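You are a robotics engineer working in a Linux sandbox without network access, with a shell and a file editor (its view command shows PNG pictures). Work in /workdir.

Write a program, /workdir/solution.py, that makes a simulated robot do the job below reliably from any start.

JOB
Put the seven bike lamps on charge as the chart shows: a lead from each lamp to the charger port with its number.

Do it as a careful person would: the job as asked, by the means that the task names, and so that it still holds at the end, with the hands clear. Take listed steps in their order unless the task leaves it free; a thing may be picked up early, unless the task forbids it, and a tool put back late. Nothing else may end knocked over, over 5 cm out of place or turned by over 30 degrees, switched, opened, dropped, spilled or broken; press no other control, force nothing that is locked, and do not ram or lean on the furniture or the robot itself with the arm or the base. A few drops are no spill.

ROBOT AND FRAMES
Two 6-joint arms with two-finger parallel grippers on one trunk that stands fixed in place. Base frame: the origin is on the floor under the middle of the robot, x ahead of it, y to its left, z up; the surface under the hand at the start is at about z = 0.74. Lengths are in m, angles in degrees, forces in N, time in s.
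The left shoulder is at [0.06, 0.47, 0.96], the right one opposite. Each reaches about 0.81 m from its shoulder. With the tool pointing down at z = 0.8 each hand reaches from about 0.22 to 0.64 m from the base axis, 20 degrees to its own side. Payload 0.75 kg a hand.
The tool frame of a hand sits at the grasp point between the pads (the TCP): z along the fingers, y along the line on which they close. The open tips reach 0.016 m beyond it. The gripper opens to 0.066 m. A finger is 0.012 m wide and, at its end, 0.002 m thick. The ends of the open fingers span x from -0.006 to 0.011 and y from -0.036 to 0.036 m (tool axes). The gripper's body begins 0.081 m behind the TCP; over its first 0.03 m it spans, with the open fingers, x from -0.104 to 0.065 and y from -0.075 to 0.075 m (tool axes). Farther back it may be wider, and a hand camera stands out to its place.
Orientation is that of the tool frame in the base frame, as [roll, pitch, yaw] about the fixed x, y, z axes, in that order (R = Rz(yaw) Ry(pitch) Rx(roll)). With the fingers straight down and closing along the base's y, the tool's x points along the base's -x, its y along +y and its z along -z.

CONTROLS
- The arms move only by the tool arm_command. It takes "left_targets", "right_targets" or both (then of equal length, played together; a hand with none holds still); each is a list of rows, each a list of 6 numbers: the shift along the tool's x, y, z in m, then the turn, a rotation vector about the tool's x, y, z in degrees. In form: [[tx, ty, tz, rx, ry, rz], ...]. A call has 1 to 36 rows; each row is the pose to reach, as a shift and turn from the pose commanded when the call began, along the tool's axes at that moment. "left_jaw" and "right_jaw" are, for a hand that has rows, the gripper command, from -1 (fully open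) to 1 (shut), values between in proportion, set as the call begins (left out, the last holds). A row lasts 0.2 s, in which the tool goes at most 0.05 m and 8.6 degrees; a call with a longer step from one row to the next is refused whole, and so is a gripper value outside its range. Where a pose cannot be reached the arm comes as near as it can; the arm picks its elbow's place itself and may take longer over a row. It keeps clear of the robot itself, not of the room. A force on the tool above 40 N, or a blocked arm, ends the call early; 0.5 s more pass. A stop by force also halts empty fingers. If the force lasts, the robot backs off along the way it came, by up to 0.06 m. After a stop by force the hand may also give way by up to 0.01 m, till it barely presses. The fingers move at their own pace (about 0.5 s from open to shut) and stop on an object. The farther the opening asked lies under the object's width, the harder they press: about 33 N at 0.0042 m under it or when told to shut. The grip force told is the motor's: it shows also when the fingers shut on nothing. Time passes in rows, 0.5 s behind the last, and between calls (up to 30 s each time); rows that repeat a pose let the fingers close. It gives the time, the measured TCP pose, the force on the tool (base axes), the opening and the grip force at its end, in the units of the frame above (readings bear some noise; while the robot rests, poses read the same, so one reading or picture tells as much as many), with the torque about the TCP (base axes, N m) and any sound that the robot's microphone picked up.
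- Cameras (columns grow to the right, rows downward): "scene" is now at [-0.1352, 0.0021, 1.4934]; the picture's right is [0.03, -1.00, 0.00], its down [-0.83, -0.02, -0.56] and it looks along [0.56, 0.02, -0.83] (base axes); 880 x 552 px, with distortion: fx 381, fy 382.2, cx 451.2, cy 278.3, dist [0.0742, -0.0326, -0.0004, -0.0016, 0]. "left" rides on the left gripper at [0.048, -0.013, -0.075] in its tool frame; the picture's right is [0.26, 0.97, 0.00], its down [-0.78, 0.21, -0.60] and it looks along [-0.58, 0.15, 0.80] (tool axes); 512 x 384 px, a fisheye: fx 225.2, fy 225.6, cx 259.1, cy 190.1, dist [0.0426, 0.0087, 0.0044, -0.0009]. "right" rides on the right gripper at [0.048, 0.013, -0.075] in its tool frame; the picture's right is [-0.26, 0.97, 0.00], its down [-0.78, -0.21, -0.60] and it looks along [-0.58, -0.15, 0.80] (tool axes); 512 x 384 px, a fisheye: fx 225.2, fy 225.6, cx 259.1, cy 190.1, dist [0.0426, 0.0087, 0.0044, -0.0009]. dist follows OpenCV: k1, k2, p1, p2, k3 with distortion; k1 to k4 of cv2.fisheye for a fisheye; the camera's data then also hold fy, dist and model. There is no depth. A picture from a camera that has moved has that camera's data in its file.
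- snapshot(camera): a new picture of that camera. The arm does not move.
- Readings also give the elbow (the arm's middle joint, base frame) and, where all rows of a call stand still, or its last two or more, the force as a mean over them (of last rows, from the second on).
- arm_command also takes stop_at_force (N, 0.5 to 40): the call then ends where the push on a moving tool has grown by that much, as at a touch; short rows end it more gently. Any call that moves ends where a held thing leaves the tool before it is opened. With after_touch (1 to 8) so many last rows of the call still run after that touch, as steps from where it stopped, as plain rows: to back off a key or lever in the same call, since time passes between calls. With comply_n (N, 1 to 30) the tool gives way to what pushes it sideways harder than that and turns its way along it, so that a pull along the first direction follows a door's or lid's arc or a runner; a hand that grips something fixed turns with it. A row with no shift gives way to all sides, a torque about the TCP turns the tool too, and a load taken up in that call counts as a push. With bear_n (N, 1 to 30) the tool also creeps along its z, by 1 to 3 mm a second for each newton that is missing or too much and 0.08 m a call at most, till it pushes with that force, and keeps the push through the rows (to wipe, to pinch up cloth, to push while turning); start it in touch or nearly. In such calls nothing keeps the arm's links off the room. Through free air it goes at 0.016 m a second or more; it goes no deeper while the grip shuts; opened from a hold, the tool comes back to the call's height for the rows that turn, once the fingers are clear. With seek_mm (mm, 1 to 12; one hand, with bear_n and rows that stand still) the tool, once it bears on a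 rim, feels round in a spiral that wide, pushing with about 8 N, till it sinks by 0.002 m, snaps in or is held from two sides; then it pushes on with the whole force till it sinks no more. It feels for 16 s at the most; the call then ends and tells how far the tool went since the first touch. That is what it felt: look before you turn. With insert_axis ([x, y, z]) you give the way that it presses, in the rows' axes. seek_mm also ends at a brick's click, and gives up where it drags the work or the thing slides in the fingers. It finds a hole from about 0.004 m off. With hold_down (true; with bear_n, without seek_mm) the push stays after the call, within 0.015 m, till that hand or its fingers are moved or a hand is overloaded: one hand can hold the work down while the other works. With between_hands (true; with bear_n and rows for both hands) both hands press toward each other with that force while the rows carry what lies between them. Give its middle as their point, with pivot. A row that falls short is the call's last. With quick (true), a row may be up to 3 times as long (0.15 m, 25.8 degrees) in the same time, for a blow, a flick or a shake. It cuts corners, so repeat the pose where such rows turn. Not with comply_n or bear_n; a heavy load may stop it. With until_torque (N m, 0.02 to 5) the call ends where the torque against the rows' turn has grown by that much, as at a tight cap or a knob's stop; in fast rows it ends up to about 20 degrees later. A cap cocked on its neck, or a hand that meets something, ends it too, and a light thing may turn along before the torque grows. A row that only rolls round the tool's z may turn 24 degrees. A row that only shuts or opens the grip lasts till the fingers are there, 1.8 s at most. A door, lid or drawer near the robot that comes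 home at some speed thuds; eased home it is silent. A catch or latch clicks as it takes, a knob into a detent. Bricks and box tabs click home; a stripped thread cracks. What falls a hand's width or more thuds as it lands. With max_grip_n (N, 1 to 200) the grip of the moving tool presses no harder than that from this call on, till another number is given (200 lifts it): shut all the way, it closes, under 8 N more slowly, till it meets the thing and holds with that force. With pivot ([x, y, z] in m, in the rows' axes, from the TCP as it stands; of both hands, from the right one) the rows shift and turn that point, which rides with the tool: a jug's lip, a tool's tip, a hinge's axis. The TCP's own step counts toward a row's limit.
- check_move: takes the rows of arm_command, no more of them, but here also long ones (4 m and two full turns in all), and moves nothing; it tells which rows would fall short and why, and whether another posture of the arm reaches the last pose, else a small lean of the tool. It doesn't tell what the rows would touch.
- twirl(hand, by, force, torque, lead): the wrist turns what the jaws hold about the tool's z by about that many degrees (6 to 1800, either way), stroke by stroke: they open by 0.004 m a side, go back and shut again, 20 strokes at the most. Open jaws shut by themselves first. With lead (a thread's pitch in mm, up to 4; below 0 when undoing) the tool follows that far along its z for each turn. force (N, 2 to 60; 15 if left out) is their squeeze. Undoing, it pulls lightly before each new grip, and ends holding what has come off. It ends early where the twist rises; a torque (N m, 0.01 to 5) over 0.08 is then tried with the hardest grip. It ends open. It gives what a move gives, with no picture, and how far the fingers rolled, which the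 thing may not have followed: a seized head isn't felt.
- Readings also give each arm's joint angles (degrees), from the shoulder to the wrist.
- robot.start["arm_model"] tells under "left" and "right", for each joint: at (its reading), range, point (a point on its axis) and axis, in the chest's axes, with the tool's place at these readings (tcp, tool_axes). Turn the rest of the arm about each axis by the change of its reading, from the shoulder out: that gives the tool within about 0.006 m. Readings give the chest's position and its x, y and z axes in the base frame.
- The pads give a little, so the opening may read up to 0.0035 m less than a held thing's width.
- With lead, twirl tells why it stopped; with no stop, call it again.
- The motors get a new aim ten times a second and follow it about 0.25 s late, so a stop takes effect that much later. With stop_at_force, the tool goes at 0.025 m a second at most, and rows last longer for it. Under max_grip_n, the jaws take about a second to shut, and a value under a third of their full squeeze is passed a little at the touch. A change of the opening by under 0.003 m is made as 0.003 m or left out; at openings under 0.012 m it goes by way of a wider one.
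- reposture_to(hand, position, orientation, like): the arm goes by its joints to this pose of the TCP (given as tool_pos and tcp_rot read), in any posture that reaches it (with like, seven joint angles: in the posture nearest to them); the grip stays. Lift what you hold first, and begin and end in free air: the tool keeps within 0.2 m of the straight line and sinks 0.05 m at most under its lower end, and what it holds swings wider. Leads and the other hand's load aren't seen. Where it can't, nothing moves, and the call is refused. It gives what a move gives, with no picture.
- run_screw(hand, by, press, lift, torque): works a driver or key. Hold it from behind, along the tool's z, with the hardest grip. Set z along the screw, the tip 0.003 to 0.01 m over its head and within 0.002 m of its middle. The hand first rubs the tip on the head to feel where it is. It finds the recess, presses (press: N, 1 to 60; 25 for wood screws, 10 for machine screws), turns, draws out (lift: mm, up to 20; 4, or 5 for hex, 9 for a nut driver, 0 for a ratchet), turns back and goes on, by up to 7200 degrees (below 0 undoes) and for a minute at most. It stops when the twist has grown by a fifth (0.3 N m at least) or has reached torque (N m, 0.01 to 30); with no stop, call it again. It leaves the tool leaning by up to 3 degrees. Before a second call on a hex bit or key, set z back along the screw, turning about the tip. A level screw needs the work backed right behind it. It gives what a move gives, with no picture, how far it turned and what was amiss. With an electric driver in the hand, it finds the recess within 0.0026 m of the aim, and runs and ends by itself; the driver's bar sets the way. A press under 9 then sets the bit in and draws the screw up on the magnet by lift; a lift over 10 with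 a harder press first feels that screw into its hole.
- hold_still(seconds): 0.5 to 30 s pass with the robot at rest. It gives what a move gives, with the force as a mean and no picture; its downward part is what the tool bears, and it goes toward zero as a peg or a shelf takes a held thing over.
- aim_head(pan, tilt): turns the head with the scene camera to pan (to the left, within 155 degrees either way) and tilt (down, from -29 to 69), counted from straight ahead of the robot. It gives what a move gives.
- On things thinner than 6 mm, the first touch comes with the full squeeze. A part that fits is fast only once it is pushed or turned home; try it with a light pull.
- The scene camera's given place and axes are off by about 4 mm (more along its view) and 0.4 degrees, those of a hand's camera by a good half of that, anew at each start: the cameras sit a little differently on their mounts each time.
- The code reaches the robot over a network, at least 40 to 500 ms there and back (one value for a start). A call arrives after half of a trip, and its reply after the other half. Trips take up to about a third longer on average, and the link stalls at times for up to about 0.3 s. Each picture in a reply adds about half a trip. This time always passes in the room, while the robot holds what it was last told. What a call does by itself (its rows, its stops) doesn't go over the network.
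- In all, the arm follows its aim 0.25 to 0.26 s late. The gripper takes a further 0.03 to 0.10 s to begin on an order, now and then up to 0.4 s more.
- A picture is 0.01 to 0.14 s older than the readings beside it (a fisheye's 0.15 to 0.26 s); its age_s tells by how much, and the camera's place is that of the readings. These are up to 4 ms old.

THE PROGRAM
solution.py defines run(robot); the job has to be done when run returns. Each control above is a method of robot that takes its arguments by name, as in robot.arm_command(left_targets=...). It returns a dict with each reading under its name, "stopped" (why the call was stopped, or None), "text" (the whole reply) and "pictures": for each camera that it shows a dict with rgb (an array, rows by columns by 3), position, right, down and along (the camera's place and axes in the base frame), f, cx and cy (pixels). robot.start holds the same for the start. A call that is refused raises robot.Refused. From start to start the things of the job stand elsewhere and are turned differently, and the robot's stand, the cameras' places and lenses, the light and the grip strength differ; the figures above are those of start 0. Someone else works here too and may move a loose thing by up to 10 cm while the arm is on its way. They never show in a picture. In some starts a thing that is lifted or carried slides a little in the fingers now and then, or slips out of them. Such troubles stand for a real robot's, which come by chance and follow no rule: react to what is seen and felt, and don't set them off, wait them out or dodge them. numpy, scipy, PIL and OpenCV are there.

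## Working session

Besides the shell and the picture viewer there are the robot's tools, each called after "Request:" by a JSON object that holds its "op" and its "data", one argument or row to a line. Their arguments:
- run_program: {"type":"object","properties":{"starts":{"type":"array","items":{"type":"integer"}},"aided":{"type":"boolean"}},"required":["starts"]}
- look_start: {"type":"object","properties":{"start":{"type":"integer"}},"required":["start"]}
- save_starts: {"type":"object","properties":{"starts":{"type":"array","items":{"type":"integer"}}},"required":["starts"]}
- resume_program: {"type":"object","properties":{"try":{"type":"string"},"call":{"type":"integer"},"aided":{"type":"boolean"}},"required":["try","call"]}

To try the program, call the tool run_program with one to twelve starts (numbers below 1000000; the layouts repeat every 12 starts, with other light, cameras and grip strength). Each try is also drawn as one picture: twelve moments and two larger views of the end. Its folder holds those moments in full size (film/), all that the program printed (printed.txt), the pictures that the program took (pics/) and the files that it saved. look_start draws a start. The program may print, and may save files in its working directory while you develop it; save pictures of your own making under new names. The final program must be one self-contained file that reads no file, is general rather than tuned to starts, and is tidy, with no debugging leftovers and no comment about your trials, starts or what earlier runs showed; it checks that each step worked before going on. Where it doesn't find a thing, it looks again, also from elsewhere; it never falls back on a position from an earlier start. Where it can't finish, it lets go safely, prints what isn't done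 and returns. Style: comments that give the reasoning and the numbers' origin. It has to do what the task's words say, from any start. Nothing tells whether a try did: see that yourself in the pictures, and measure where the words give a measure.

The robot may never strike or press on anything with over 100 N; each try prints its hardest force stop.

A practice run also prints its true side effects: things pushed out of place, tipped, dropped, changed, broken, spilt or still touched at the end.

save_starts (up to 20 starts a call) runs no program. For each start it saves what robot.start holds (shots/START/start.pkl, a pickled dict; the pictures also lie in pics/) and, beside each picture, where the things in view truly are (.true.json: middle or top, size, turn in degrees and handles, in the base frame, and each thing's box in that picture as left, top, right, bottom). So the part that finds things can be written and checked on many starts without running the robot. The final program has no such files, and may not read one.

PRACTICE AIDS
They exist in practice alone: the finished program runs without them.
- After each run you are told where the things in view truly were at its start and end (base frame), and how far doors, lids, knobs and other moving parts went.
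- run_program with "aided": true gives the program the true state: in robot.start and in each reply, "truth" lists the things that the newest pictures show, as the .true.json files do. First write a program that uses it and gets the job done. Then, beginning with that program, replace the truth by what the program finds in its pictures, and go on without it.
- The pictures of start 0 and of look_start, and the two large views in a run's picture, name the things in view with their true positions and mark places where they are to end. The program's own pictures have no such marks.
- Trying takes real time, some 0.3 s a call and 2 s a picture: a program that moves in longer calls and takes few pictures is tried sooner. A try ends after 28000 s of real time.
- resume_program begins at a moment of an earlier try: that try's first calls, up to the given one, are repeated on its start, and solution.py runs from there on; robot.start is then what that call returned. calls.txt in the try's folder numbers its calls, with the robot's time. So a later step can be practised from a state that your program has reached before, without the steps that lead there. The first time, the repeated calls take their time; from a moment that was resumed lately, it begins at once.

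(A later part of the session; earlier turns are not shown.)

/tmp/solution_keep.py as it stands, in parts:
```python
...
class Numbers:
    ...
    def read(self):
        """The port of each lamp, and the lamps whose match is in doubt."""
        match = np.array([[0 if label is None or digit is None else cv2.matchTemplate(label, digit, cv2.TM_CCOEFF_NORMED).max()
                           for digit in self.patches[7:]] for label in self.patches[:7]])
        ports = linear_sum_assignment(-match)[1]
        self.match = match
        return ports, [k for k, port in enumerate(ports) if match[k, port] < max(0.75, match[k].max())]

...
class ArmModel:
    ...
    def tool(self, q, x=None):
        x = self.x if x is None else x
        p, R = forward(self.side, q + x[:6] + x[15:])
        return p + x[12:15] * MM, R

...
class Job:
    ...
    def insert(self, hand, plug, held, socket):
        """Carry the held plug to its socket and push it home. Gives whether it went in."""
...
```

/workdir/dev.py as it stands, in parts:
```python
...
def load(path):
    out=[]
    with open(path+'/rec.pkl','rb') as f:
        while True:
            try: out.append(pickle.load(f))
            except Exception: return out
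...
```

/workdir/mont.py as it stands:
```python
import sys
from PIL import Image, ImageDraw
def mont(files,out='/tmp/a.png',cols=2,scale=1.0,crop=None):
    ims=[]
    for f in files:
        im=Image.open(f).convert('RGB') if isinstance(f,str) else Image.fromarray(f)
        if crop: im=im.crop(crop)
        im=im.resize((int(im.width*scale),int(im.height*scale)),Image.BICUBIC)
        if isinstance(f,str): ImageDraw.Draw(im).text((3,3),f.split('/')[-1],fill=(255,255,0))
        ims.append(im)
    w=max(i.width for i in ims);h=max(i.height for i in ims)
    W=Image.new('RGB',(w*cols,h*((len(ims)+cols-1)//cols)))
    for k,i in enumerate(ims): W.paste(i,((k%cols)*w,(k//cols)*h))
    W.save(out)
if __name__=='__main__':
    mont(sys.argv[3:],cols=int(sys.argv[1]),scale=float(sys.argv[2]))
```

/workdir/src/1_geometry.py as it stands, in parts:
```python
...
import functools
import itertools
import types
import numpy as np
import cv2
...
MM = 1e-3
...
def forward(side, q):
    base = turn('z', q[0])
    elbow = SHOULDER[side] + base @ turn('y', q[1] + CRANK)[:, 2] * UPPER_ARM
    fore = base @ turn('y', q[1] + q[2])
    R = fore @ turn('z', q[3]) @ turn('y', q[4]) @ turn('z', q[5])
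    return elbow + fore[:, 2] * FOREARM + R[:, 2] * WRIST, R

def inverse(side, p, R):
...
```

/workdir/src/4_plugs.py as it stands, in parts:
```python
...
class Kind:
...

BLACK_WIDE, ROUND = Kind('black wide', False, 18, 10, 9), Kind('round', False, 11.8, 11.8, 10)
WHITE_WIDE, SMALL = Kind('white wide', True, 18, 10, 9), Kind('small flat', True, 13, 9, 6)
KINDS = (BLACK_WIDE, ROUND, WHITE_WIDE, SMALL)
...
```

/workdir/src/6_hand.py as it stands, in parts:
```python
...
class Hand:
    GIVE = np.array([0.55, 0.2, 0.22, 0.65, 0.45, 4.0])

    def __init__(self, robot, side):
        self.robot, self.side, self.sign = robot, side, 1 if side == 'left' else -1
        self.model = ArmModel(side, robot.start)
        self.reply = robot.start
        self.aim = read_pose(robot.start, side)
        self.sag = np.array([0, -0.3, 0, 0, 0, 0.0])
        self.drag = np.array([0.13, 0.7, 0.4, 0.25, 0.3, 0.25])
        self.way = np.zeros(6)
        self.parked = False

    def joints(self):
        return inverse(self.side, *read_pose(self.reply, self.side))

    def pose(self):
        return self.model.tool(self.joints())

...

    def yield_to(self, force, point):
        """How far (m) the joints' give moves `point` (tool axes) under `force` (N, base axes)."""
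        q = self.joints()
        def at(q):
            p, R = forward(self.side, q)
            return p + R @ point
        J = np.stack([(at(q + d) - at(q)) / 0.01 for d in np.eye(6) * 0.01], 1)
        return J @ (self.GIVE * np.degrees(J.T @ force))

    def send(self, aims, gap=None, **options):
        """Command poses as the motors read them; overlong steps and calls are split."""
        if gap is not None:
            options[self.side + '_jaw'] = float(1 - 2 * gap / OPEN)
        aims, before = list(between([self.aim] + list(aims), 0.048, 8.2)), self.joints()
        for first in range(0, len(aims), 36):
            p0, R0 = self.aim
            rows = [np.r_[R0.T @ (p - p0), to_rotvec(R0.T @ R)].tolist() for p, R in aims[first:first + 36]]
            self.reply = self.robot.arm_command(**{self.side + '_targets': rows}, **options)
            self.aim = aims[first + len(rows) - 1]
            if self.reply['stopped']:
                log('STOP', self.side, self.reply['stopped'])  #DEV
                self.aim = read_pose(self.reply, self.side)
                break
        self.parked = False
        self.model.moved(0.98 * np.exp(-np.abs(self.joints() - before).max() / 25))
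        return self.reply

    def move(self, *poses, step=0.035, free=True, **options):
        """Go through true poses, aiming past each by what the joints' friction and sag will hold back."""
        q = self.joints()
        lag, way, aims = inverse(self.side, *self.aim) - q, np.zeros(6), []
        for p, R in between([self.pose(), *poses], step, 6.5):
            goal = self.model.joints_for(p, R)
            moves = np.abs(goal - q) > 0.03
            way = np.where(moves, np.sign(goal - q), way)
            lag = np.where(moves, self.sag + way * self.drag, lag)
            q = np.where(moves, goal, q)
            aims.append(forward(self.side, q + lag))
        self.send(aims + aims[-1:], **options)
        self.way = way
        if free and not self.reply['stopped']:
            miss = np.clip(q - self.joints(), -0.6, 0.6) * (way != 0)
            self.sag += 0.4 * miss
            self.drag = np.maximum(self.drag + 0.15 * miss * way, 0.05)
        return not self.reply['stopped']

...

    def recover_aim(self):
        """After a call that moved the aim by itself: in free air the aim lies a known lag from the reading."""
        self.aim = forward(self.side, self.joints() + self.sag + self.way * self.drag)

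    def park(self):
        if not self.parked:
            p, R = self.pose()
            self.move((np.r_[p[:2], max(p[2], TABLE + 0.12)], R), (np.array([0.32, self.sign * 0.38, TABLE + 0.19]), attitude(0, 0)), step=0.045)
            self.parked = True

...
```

View /tmp/a.png

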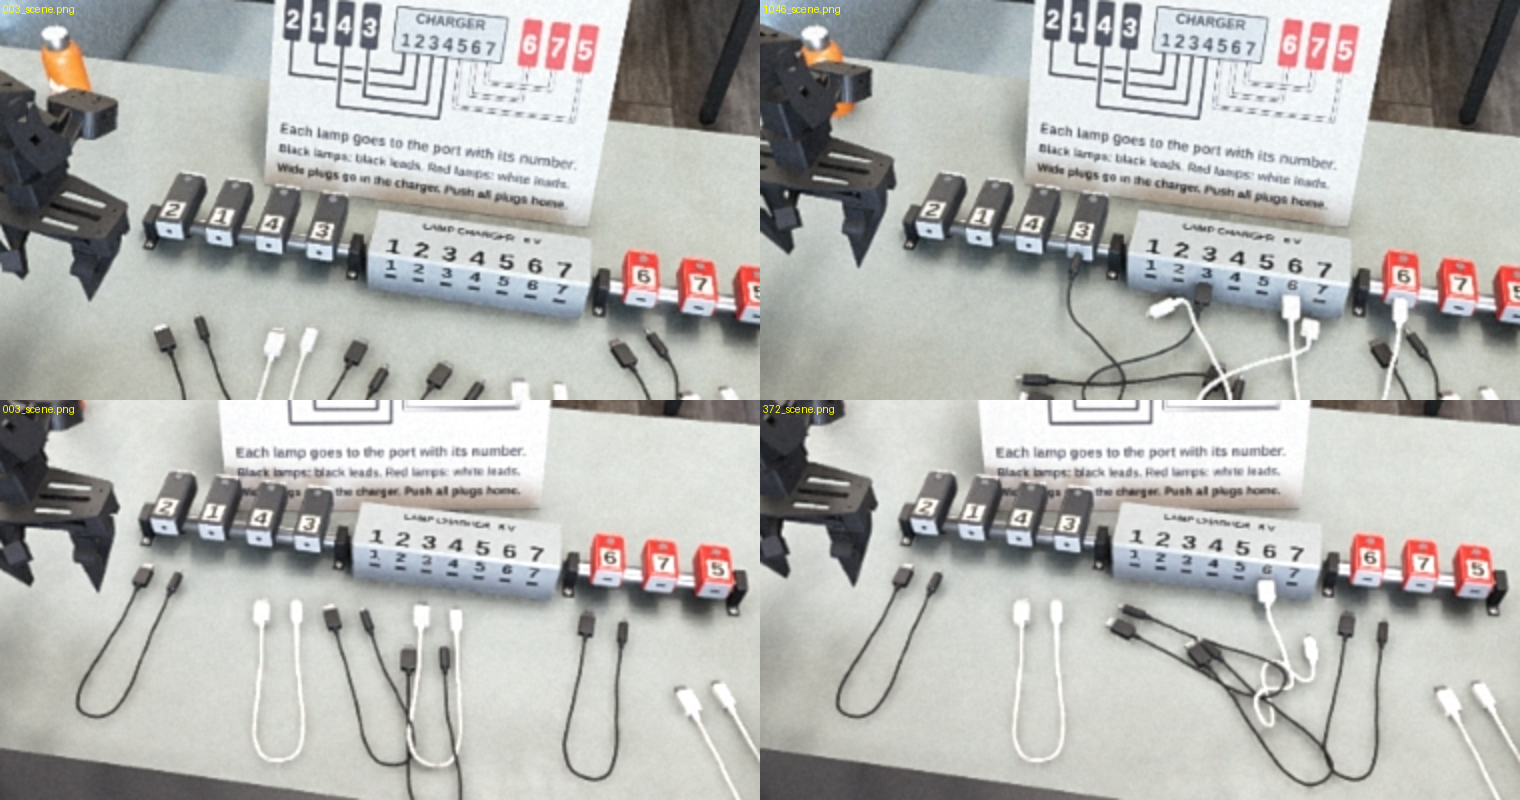

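```bash
cd /workdir && grep -nE "take|hover|clear|== conn|spot" runs/012_start29/log.txt | cut -c1-200 | tail -32; cat > /tmp/s2.py <<'E'
import sys,glob,collections; sys.path.insert(0,'/workdir')
import dev
c=collections.Counter()
for d in sorted(glob.glob('runs/013_*'))+['runs/012_start29']:
    for e in dev.load(d):
        if not isinstance(e[2],str) and 'heard' in e[2]: c[(e[0],str(e[2]['heard']))]+=1
print(c)
E
python /tmp/s2.py
```

```text
260: 257 == connect small flat socket 11 attempt 2 t 487.9
264: 261 hover right small flat Grip(toe=np.float64(0.00668980551792397), opening=0.027000000000000003, lean=16, backward=False) match 0.93 [1.4 0.5 1.5] at [ 438.5 -114.2   10.4] [6, 20]
265: 261    clear [0.7 0.7 0.7 2.9 2.9 2.9 5.5 5.5 5.5] Grip(toe=np.float64(0.00668980551792397), opening=0.027000000000000003, lean=16, backward=False)
266: 264 take off [-0.4 -1.8  1.6] dz -1.4 gap 14.2
267: 266 == connect small flat socket 11 attempt 3 t 499.8
270: 270 hover right small flat Grip(toe=np.float64(0.00668980551792397), opening=0.027000000000000003, lean=16, backward=False) match 0.93 [1.7 0.4 1.4] at [ 439.  -115.2    9.7] [6, 20]
271: 270    clear [0.  0.  0.  0.3 0.3 0.3 4.9 4.9 4.9] Grip(toe=np.float64(0.00668980551792397), opening=0.027000000000000003, lean=16, backward=False)
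272: 273 take off [0.1 1.4 1. ] dz -0.9 gap 14.2
273: 275 == connect small flat socket 11 attempt 4 t 512.3
276: 279 hover right small flat Grip(toe=np.float64(0.00668980551792397), opening=0.027000000000000003, lean=16, backward=False) match 0.92 [1.4 0.6 0.5] at [ 438.9 -114.    10.3] [6, 20]
277: 279    clear [ 0.6  0.6  0.6  4.5  4.5  4.5 13.1 13.1 13.1] Grip(toe=np.float64(0.00668980551792397), opening=0.027000000000000003, lean=16, backward=False)
278: 282 take off [ 0.2 -2.6  1.3] dz -1.3 gap 14.0
279: 284 == connect small flat socket 11 attempt 5 t 524.7
282: 288 hover right small flat Grip(toe=np.float64(0.00668980551792397), opening=0.027000000000000003, lean=16, backward=False) match 0.90 [ 1.1  0.1 -0.4] at [ 438.6 -116.     9.6] [6, 20]
283: 288    clear [0.1 0.1 0.1 0.1 0.1 0.1 0.  0.  0. ] Grip(toe=np.float64(0.00668980551792397), opening=0.027000000000000003, lean=16, backward=False)
284: 291 take off [ 1.2 -1.3  1. ] dz -1.3 gap 14.1
285: 293 == connect small flat socket 11 attempt 6 t 537.0
288: 297 hover right small flat Grip(toe=np.float64(0.00668980551792397), opening=0.027000000000000003, lean=16, backward=False) match 0.90 [2.3 0.7 1.1] at [ 439.3 -116.8    9.6] [6, 20]
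289: 297    clear [0.  0.  0.  0.  0.  0.  0.1 0.1 0.1] Grip(toe=np.float64(0.00668980551792397), opening=0.027000000000000003, lean=16, backward=False)
290: 300 take off [-0.5 -2.2  1.1] dz -0.9 gap 13.8
291: 302 == connect small flat socket 11 attempt 7 t 549.1
294: 306 hover right small flat Grip(toe=np.float64(0.00668980551792397), opening=0.027000000000000003, lean=16, backward=False) match 0.89 [2.2 1.2 0.5] at [ 439.9 -118.     9.2] []
295: 306    clear [3.5 3.5 3.5 1.9 1.9 1.9 0.4 0.4 0.4] Grip(toe=np.float64(0.00668980551792397), opening=0.027000000000000003, lean=16, backward=False)
296: 309 take off [ 2.7 -1.4  0.2] dz -1.0 gap 14.0
297: 311 == connect small flat socket 11 attempt 8 t 561.2
300: 315 hover right small flat Grip(toe=np.float64(0.00668980551792397), opening=0.027000000000000003, lean=16, backward=False) match 0.90 [ 2.6  0.  -0.9] at [ 440.4 -119.5    8.5] [20]
301: 315    clear [0.  0.  0.  0.1 0.1 0.1 0.9 0.9 0.9] Grip(toe=np.float64(0.00668980551792397), opening=0.027000000000000003, lean=16, backward=False)
302: 318 take off [ 1.7 -0.2  0.5] dz -0.9 gap 14.1
303: 320 == connect small flat socket 11 attempt 9 t 573.5
306: 324 hover right small flat Grip(toe=np.float64(0.00668980551792397), opening=0.027000000000000003, lean=16, backward=False) match 0.89 [2.  0.6 0.1] at [ 439.8 -118.8    9.2] []
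307: 324    clear [3.5 3.5 3.5 1.3 1.3 1.3 0.1 0.1 0.1] Grip(toe=np.float64(0.00668980551792397), opening=0.027000000000000003, lean=16, backward=False)
308: 327 take off [ 0.9 -0.4  0.6] dz -0.8 gap 14.0
Counter({('arm_command', 'snap'): 42, ('arm_command', 'pop'): 42})
```

```bash
cd /workdir && ls runs/012_start29/pics | grep -E "^(25|26|27|28)" | grep png; python - <<'E'
import sys; sys.path.insert(0,'/workdir')
import dev
from mont import mont
rec=dev.load('runs/012_start29')
ims=[]
for n in (258,261,270,288):
    for k in range(n,n-4,-1):
        if rec[k][0]=='snapshot': ims.append(list(rec[k][2]['pictures'].values())[0]['rgb']); print(k); break
mont(ims,cols=2,scale=2.6,crop=(130,20,400,260))
E
```

```text
251_right.png
253_right.png
257_right.png
263_right.png
265_right.png
269_right.png
275_right.png
277_right.png
287_right.png
289_right.png
261
270
288
```

View /tmp/a.png

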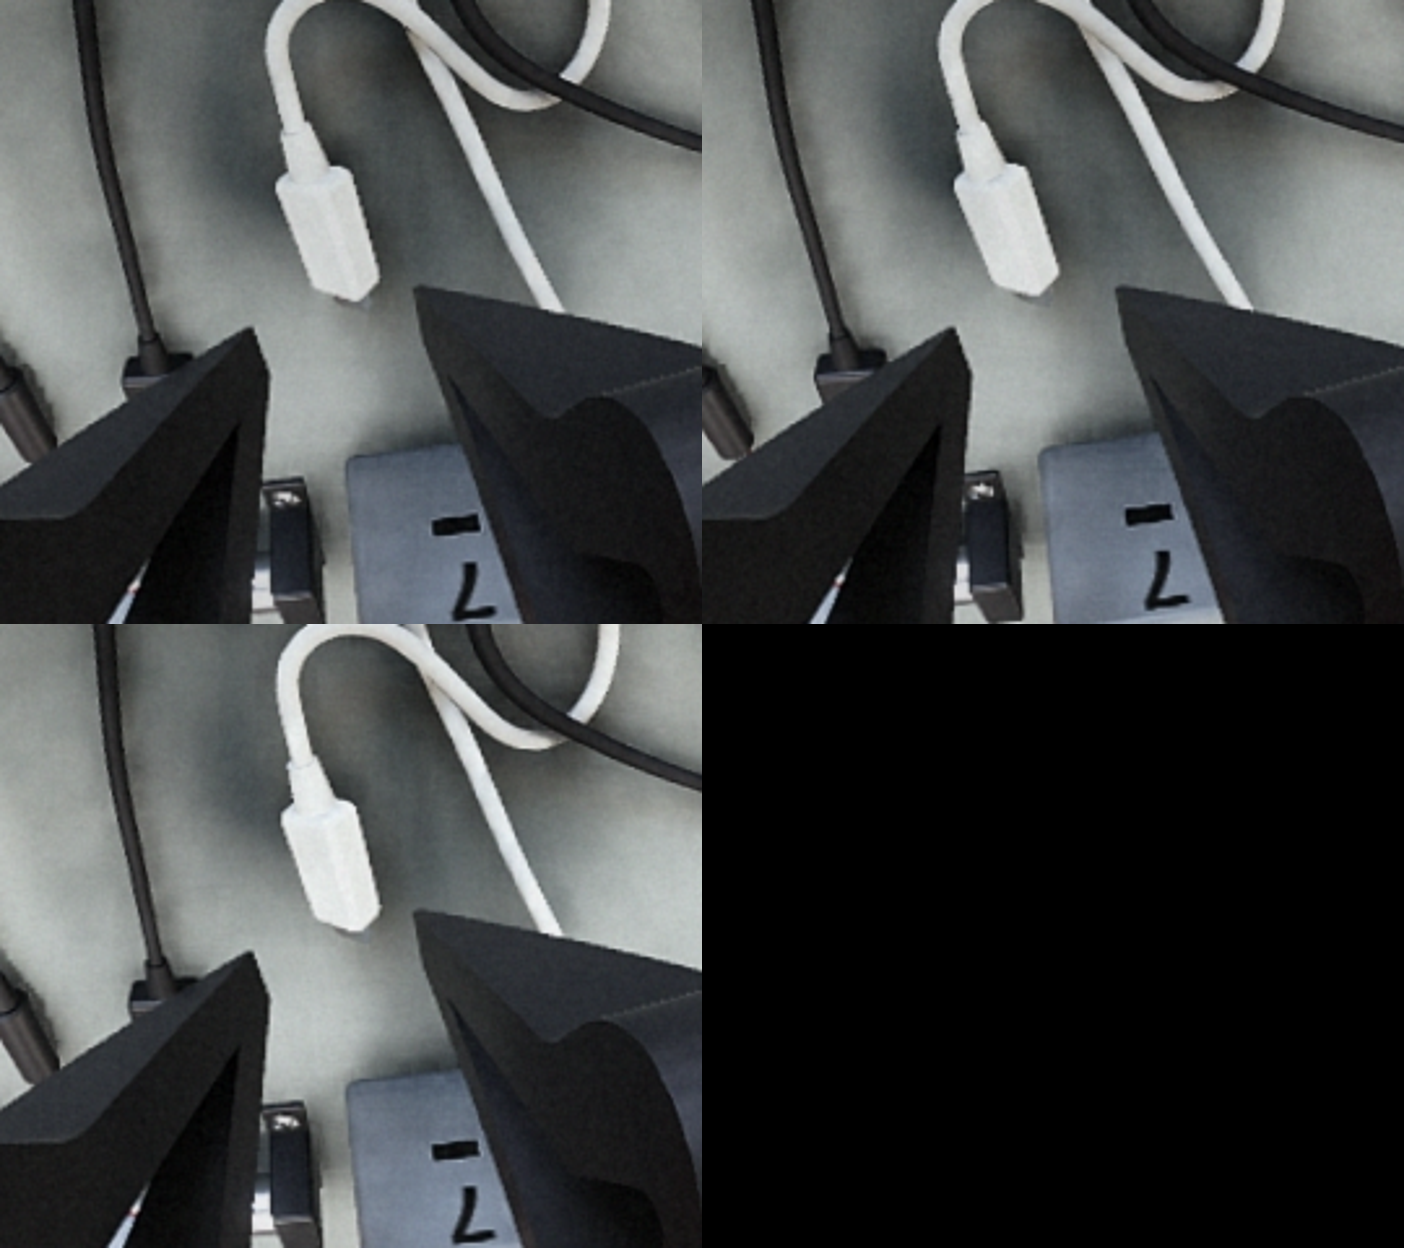

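```bash
cd /workdir && grep -E "view|== conn|take|spot|push|home" runs/012_start29/log.txt | cut -c1-150 | head -50
```

```text
  11 view right 0.431 -0.285 2 st(405,-311,21)0.96 rd(477,-203,-7)0.90 st(466,-6,8)0.81
  13 view right 0.430 -0.185 3 we(389,-272,21)0.91 st(406,-310,21)0.92 st(465,-6,9)0.90 we(464,36,9)0.86 be(480,-161,-7)0.85 be(397,42,8)0.85 rd(477,-
  15 view right 0.430 -0.055 13 we(463,37,8)0.95 st(465,-5,9)0.94 be(441,141,23)0.87 be(397,43,7)0.87 be(480,-161,-7)0.86 rd(477,-203,-8)0.89 rd(406,2
  24 view left 0.428 0.335 2 we(436,228,12)0.92 be(441,142,21)0.87 be(468,390,-3)0.87 st(446,187,12)0.89 rd(466,347,-3)0.88 rd(445,100,22)0.80
  26 view left 0.429 0.215 4 we(436,228,12)0.91 be(468,390,-2)0.88 we(464,35,2)0.88 st(447,188,11)0.90 st(465,-6,9)0.86 rd(466,347,-1)0.87 be(397,44,9
  28 view left 0.429 0.075 12 we(435,228,13)0.94 st(445,187,11)0.94 we(465,36,4)0.90 be(442,142,22)0.86 st(466,-6,8)0.90 rd(446,100,23)0.86 rd(406,2,7
  28 == connect white wide socket 5 attempt 0 t 40.6
  30 view left 0.454 0.037 13 we(435,228,12)0.93 we(464,37,7)0.92 st(445,187,11)0.94 be(441,141,23)0.87 st(466,-6,8)0.90 be(480,-161,-9)0.83 rd(447,10
  36 take off [-2.2  0.1  1.7] dz -0.5 gap 16.9
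  46 push 12 NO [-4.   0.7  0.6] [0.0055, -0.0034, 0.0021] [-10.9, 6.8, -7.9] 16.7s
  47 push 20 NO [-4.2 -0.2  0.8] None [2.6, 1.5, 4.8] 1.3s
  48 push 30 NO [-3.6 -0.1  1.3] None [2.0, 3.5, 6.0] 3.1s
  59 push 12 NO [-3.3  0.4  0.8] [0.0041, -0.0027, 0.0014] [-2.0, -1.7, 2.7] 11.5s
  60 push 20 NO [-3.7  0.8  1.4] None [-33.3, -17.6, 1.3] 3.6s
  61 push 30 NO [-3.7 -0.1  1.4] None [1.3, 3.2, 5.2] 1.0s
  72 push 12 NO [-4.4  0.   1.1] [0.0048, -0.0023, 0.001] [2.9, 4.5, 3.5] 7.8s
  73 push 20 NO [-4.7  0.6  1.7] None [-31.9, -15.0, 2.2] 3.6s
  74 push 30 NO [-4.3 -0.2  1.6] None [0.6, 2.2, 5.4] 1.0s
  85 push 12 NO [-2.2  0.5  0.8] [0.0038, -0.0039, 0.0004] [0.4, 0.3, 0.5] 8.1s
  96 push 12 NO [-3.2  0.3  1.1] [0.0043, -0.0025, 0.0012] [2.6, 3.4, 5.0] 7.2s
  97 push 20 NO [-4.3  0.5  1.6] None [-33.8, -16.9, 1.8] 3.6s
  98 push 30 NO [-3.9  0.   1.6] None [2.4, 2.7, 5.8] 1.0s
 109 push 12 NO [-3.7  0.2  0.5] [0.0041, -0.0023, 0.0011] [1.0, 3.1, 4.3] 6.9s
 110 push 20 NO [-4.   0.9  1.2] None [-33.0, -17.0, 1.7] 3.6s
 111 push 30 NO [-3.9 -0.1  1.2] None [-0.2, 0.2, 5.0] 1.0s
 113 spot 0.8246379589965158 [428.  -56.    0.2]
 117 == connect white wide socket 5 attempt 1 t 215.8
 119 view right 0.428 -0.056 11 we(444,-62,-28)0.91 st(466,-7,12)0.94 be(442,140,39)0.88 be(480,-161,-7)0.87 st(390,-274,18)0.89 rd(477,-203,-8)0.89 r
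 124 take off [0.6 2.3 0.1] dz -0.3 gap 16.9
 142 push 12 NO [-5.1  0.2  0.8] [0.0032, -0.0019, 0.0012] [2.4, 1.9, 4.9] 16.7s
 143 push 20 NO [-5.2 -0.5  1.8] None [2.5, 3.3, 5.7] 3.8s
 144 push 30 NO [-4.8  0.2  3.1] None [3.0, 4.6, 5.7] 2.8s
 155 push 12 NO [-3.5  0.   1.3] [0.0042, -0.0032, 0.0012] [2.5, 3.7, 4.8] 7.4s
 156 push 20 NO [-4.3 -0.3  1.8] None [-0.6, 0.8, 5.0] 3.9s
 157 push 30 NO [-3.2  0.5  2.3] None [2.8, 4.3, 5.5] 2.6s
 168 push 12 NO [-5.6  0.1  0.9] [0.0064, -0.0024, 0.0013] [2.7, 2.5, 0.2] 14.7s
 169 push 20 NO [-5.4  0.3  1.9] None [3.3, 4.1, 5.0] 3.4s
 170 push 30 NO [-8.7  4.8 -7. ] None [-0.6, -0.6, 10.2] 2.3s
 173 home 5 match 0.61 [-2.4 -2.7 -0.1]
 173 == connect small flat socket 11 attempt 0 t 332.1
 175 view right 0.454 -0.007 16 be(442,140,41)0.89 st(469,-8,29)0.92 be(481,-161,-8)0.85 rd(409,1,20)0.88 rd(460,111,40)0.88 we(436,228,12)0.82 be(398
 180 take off [-5.  -2.7  2.3] dz -0.6 gap 11.8
 198 push 12 NO [ 1.1 12.6 -3.8] [0.0002, -0.0138, 0.005] [-2.4, -0.4, 0.2] 9.8s
 209 push 12 NO [ 0.8  9.9 -7.7] [0.0008, -0.0117, 0.0089] [-2.9, -0.7, 0.1] 10.8s
 220 push 12 NO [0.3 0.9 1.5] [0.0014, -0.0034, 0.0004] [-2.5, -2.3, 2.5] 12.6s
 231 push 12 NO [ 1.1 17.8 -1.5] [0.0008, -0.0184, 0.0037] [-1.8, -0.9, -0.9] 11.4s
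 242 push 12 NO [ 1.  13.7 -0.3] [0.0003, -0.0141, 0.002] [-9.6, 5.8, -3.5] 12.3s
 244 spot 0.6044550794883045 [ 428.  -104.     0.2]
 248 == connect small flat socket 11 attempt 1 t 475.3
 250 view right 0.428 -0.104 7 st(436,-114,9)0.94 be(481,-161,-7)0.87 be(432,102,68)0.86 rd(477,-203,-7)0.90 st(389,-274,19)0.89 st(405,-310,21)0.89 r
```

```bash
cd /workdir && python - <<'E'
import glob
from mont import mont
from PIL import Image
f=sorted(glob.glob('runs/012_start29/film/*.png')); print(Image.open(f[0]).size,f)
mont(f[:9],cols=3,scale=1.8,crop=(300,190,600,380))
E
```

```text
(640, 400) ['runs/012_start29/film/00_0s.png', 'runs/012_start29/film/01_25s.png', 'runs/012_start29/film/02_53s.png', 'runs/012_start29/film/03_92s.png', 'runs/012_start29/film/04_127s.png', 'runs/012_start29/film/05_161s.png', 'runs/012_start29/film/06_201s.png', 'runs/012_start29/film/07_264s.png', 'runs/012_start29/film/08_342s.png', 'runs/012_start29/film/09_422s.png', 'runs/012_start29/film/10_520s.png', 'runs/012_start29/film/11_588s.png']
```

View /tmp/a.png

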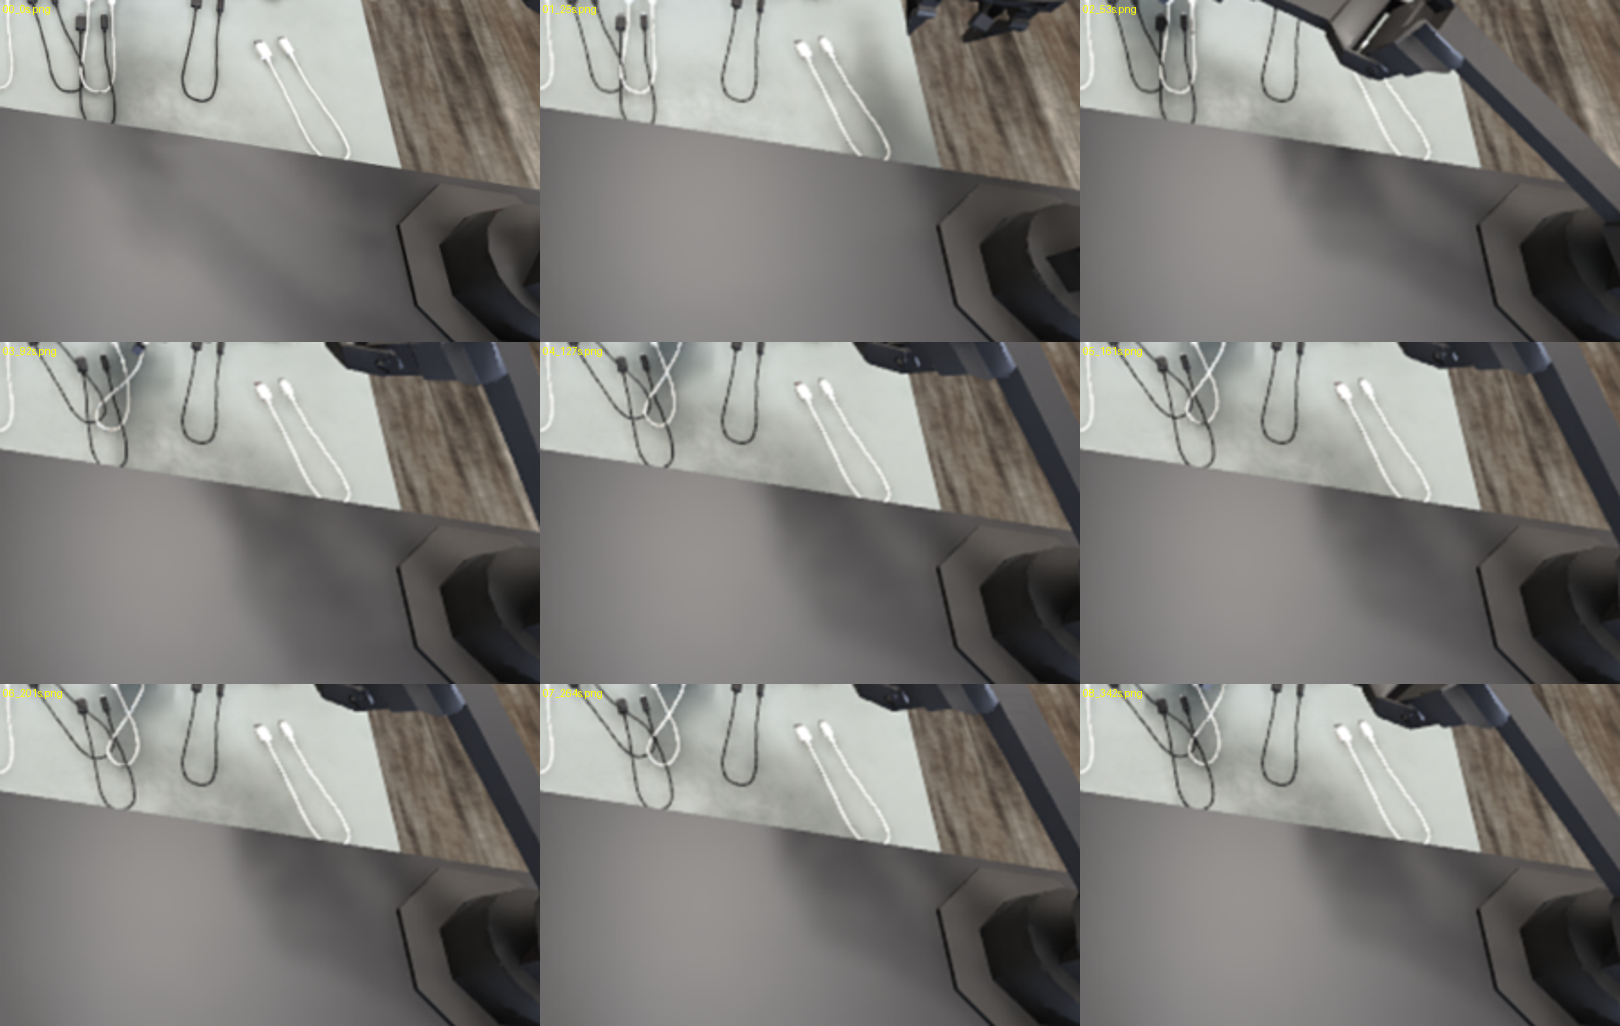

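```bash
cd /workdir
grep -hE "take off" runs/013_*/log.txt runs/012_start24/log.txt | awk '{print $NF}' | sort -n | uniq -c | tr '\n' ';'; echo; grep -hE "home" runs/012_start24/log.txt; cp -r src src_012
python - <<'E'
import re
p='src/4_plugs.py'; s=open(p).read()
s=s.replace("Kind('round', False, 11.8, 11.8, 10)","Kind('round', False, 11.8, 11.8, 9.5)").replace("Kind('small flat', True, 13, 9, 6)","Kind('small flat', True, 13, 9, 7)")
open(p,'w').write(s)

p='src/6_hand.py'; s=open(p).read()
s=s.replace("GIVE = np.array([0.55, 0.2, 0.22, 0.65, 0.45, 4.0])","GIVE = np.array([0.75, 0.19, 0.11, 0.9, 0.5, 4.0])")
s=s.replace("""        self.way = np.zeros(6)
        self.parked = False
""","""        self.parked = self.snapped = False
""")
a=s.index("    def yield_to("); b=s.index("    def send(")
s=s[:a]+s[b:]
s=s.replace("""            self.aim = aims[first + len(rows) - 1]
            if self.reply['stopped']:
                log('STOP', self.side, self.reply['stopped'])  #DEV
""","""            self.aim = aims[first + len(rows) - 1]
            for sound in re.findall('snap|pop', str(self.reply.get('heard'))):
                self.snapped = sound == 'snap'
            if 'heard' in self.reply: log('   HEARD', self.reply['heard'])  #DEV
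            if self.reply['stopped']:
                log('   STOP', self.side, self.reply['stopped'][:110])  #DEV
""")
s=s.replace("        self.way = way\n","")
a=s.index("    def recover_aim("); b=s.index("    def park(")
s=s[:a]+'''    def seek(self, inward):
        """Bear on the socket's face, feel round for the hole and push; ends with the arm unloaded."""
        self.send([self.aim] * 3, bear_n=12, seek_mm=3, insert_axis=(self.pose()[1].T @ inward).tolist())
        if not self.reply['stopped']:
            p, R = self.aim
            self.send([(p + k * 3 * MM * inward, R) for k in (1, 2, 3)], stop_at_force=0.5)
            if not self.reply['stopped']:
                log('   NO RESYNC')  #DEV
                self.aim = self.aim[0] + 0.013 * inward, R

    def press(self, point, force, travel, rock=False):
        """Push `point` (tool axes) with `force` (N, base axes) over `travel`, by aiming past it by each joint's give."""
        q = self.joints()
        def at(q):
            p, R = self.model.tool(q)
            return p + R @ point
        levers = np.stack([(at(q + d) - at(q)) / np.radians(0.01) for d in np.eye(6) * 0.01])
        p, R = forward(self.side, q)
        go = inverse(self.side, p + travel, R) - q
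        way = np.sign(go) * (np.abs(go) > 0.02 * np.abs(go).max())
        start, goal = inverse(self.side, *self.aim), q + go + self.sag + way * self.drag + self.GIVE * (levers @ force)
        rows = [start + (goal - start) * k / 4 for k in range(1, 5)]
        for joint in np.eye(6)[[1, 2] if rock else []]:
            more = joint * way * self.GIVE * 2.5
            rows += [goal + more] * 2 + [goal - more - 2 * joint * way * self.drag] * 2 + [goal]
        self.send([forward(self.side, row) for row in rows + [goal]])

'''+s[b:]
open(p,'w').write(s)
p='src/1_geometry.py'; s=open(p).read()
s=s.replace("import itertools\n","import itertools\nimport re\n")
open(p,'w').write(s)
E
grep -n "reading_for" -r src
```

```text
      2 0.0;      1 2.4;      1 5.1;      1 10.1;      1 10.4;      1 10.5;      3 10.6;      1 11.4;      2 11.8;      3 11.9;      3 16.7;      5 16.8;      6 16.9;      2 17.8;
  75 home 5 match 0.85 [-1.  -2.3 -0. ]
 208 home 11 match 0.62 [-1.3 -1.8  0. ]
 250 home 2 match 0.53 [0.  2.2 0.1]
 451 home 10 match 0.72 [-3.   1.7  0.1]
 756 home 6 match 0.20 [-2.4  1.5 -0.1]
 954 home 6 match 0.73 [-12.4   1.1   0. ]
src/5_model.py:41:    def reading_for(self, p, R):
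```

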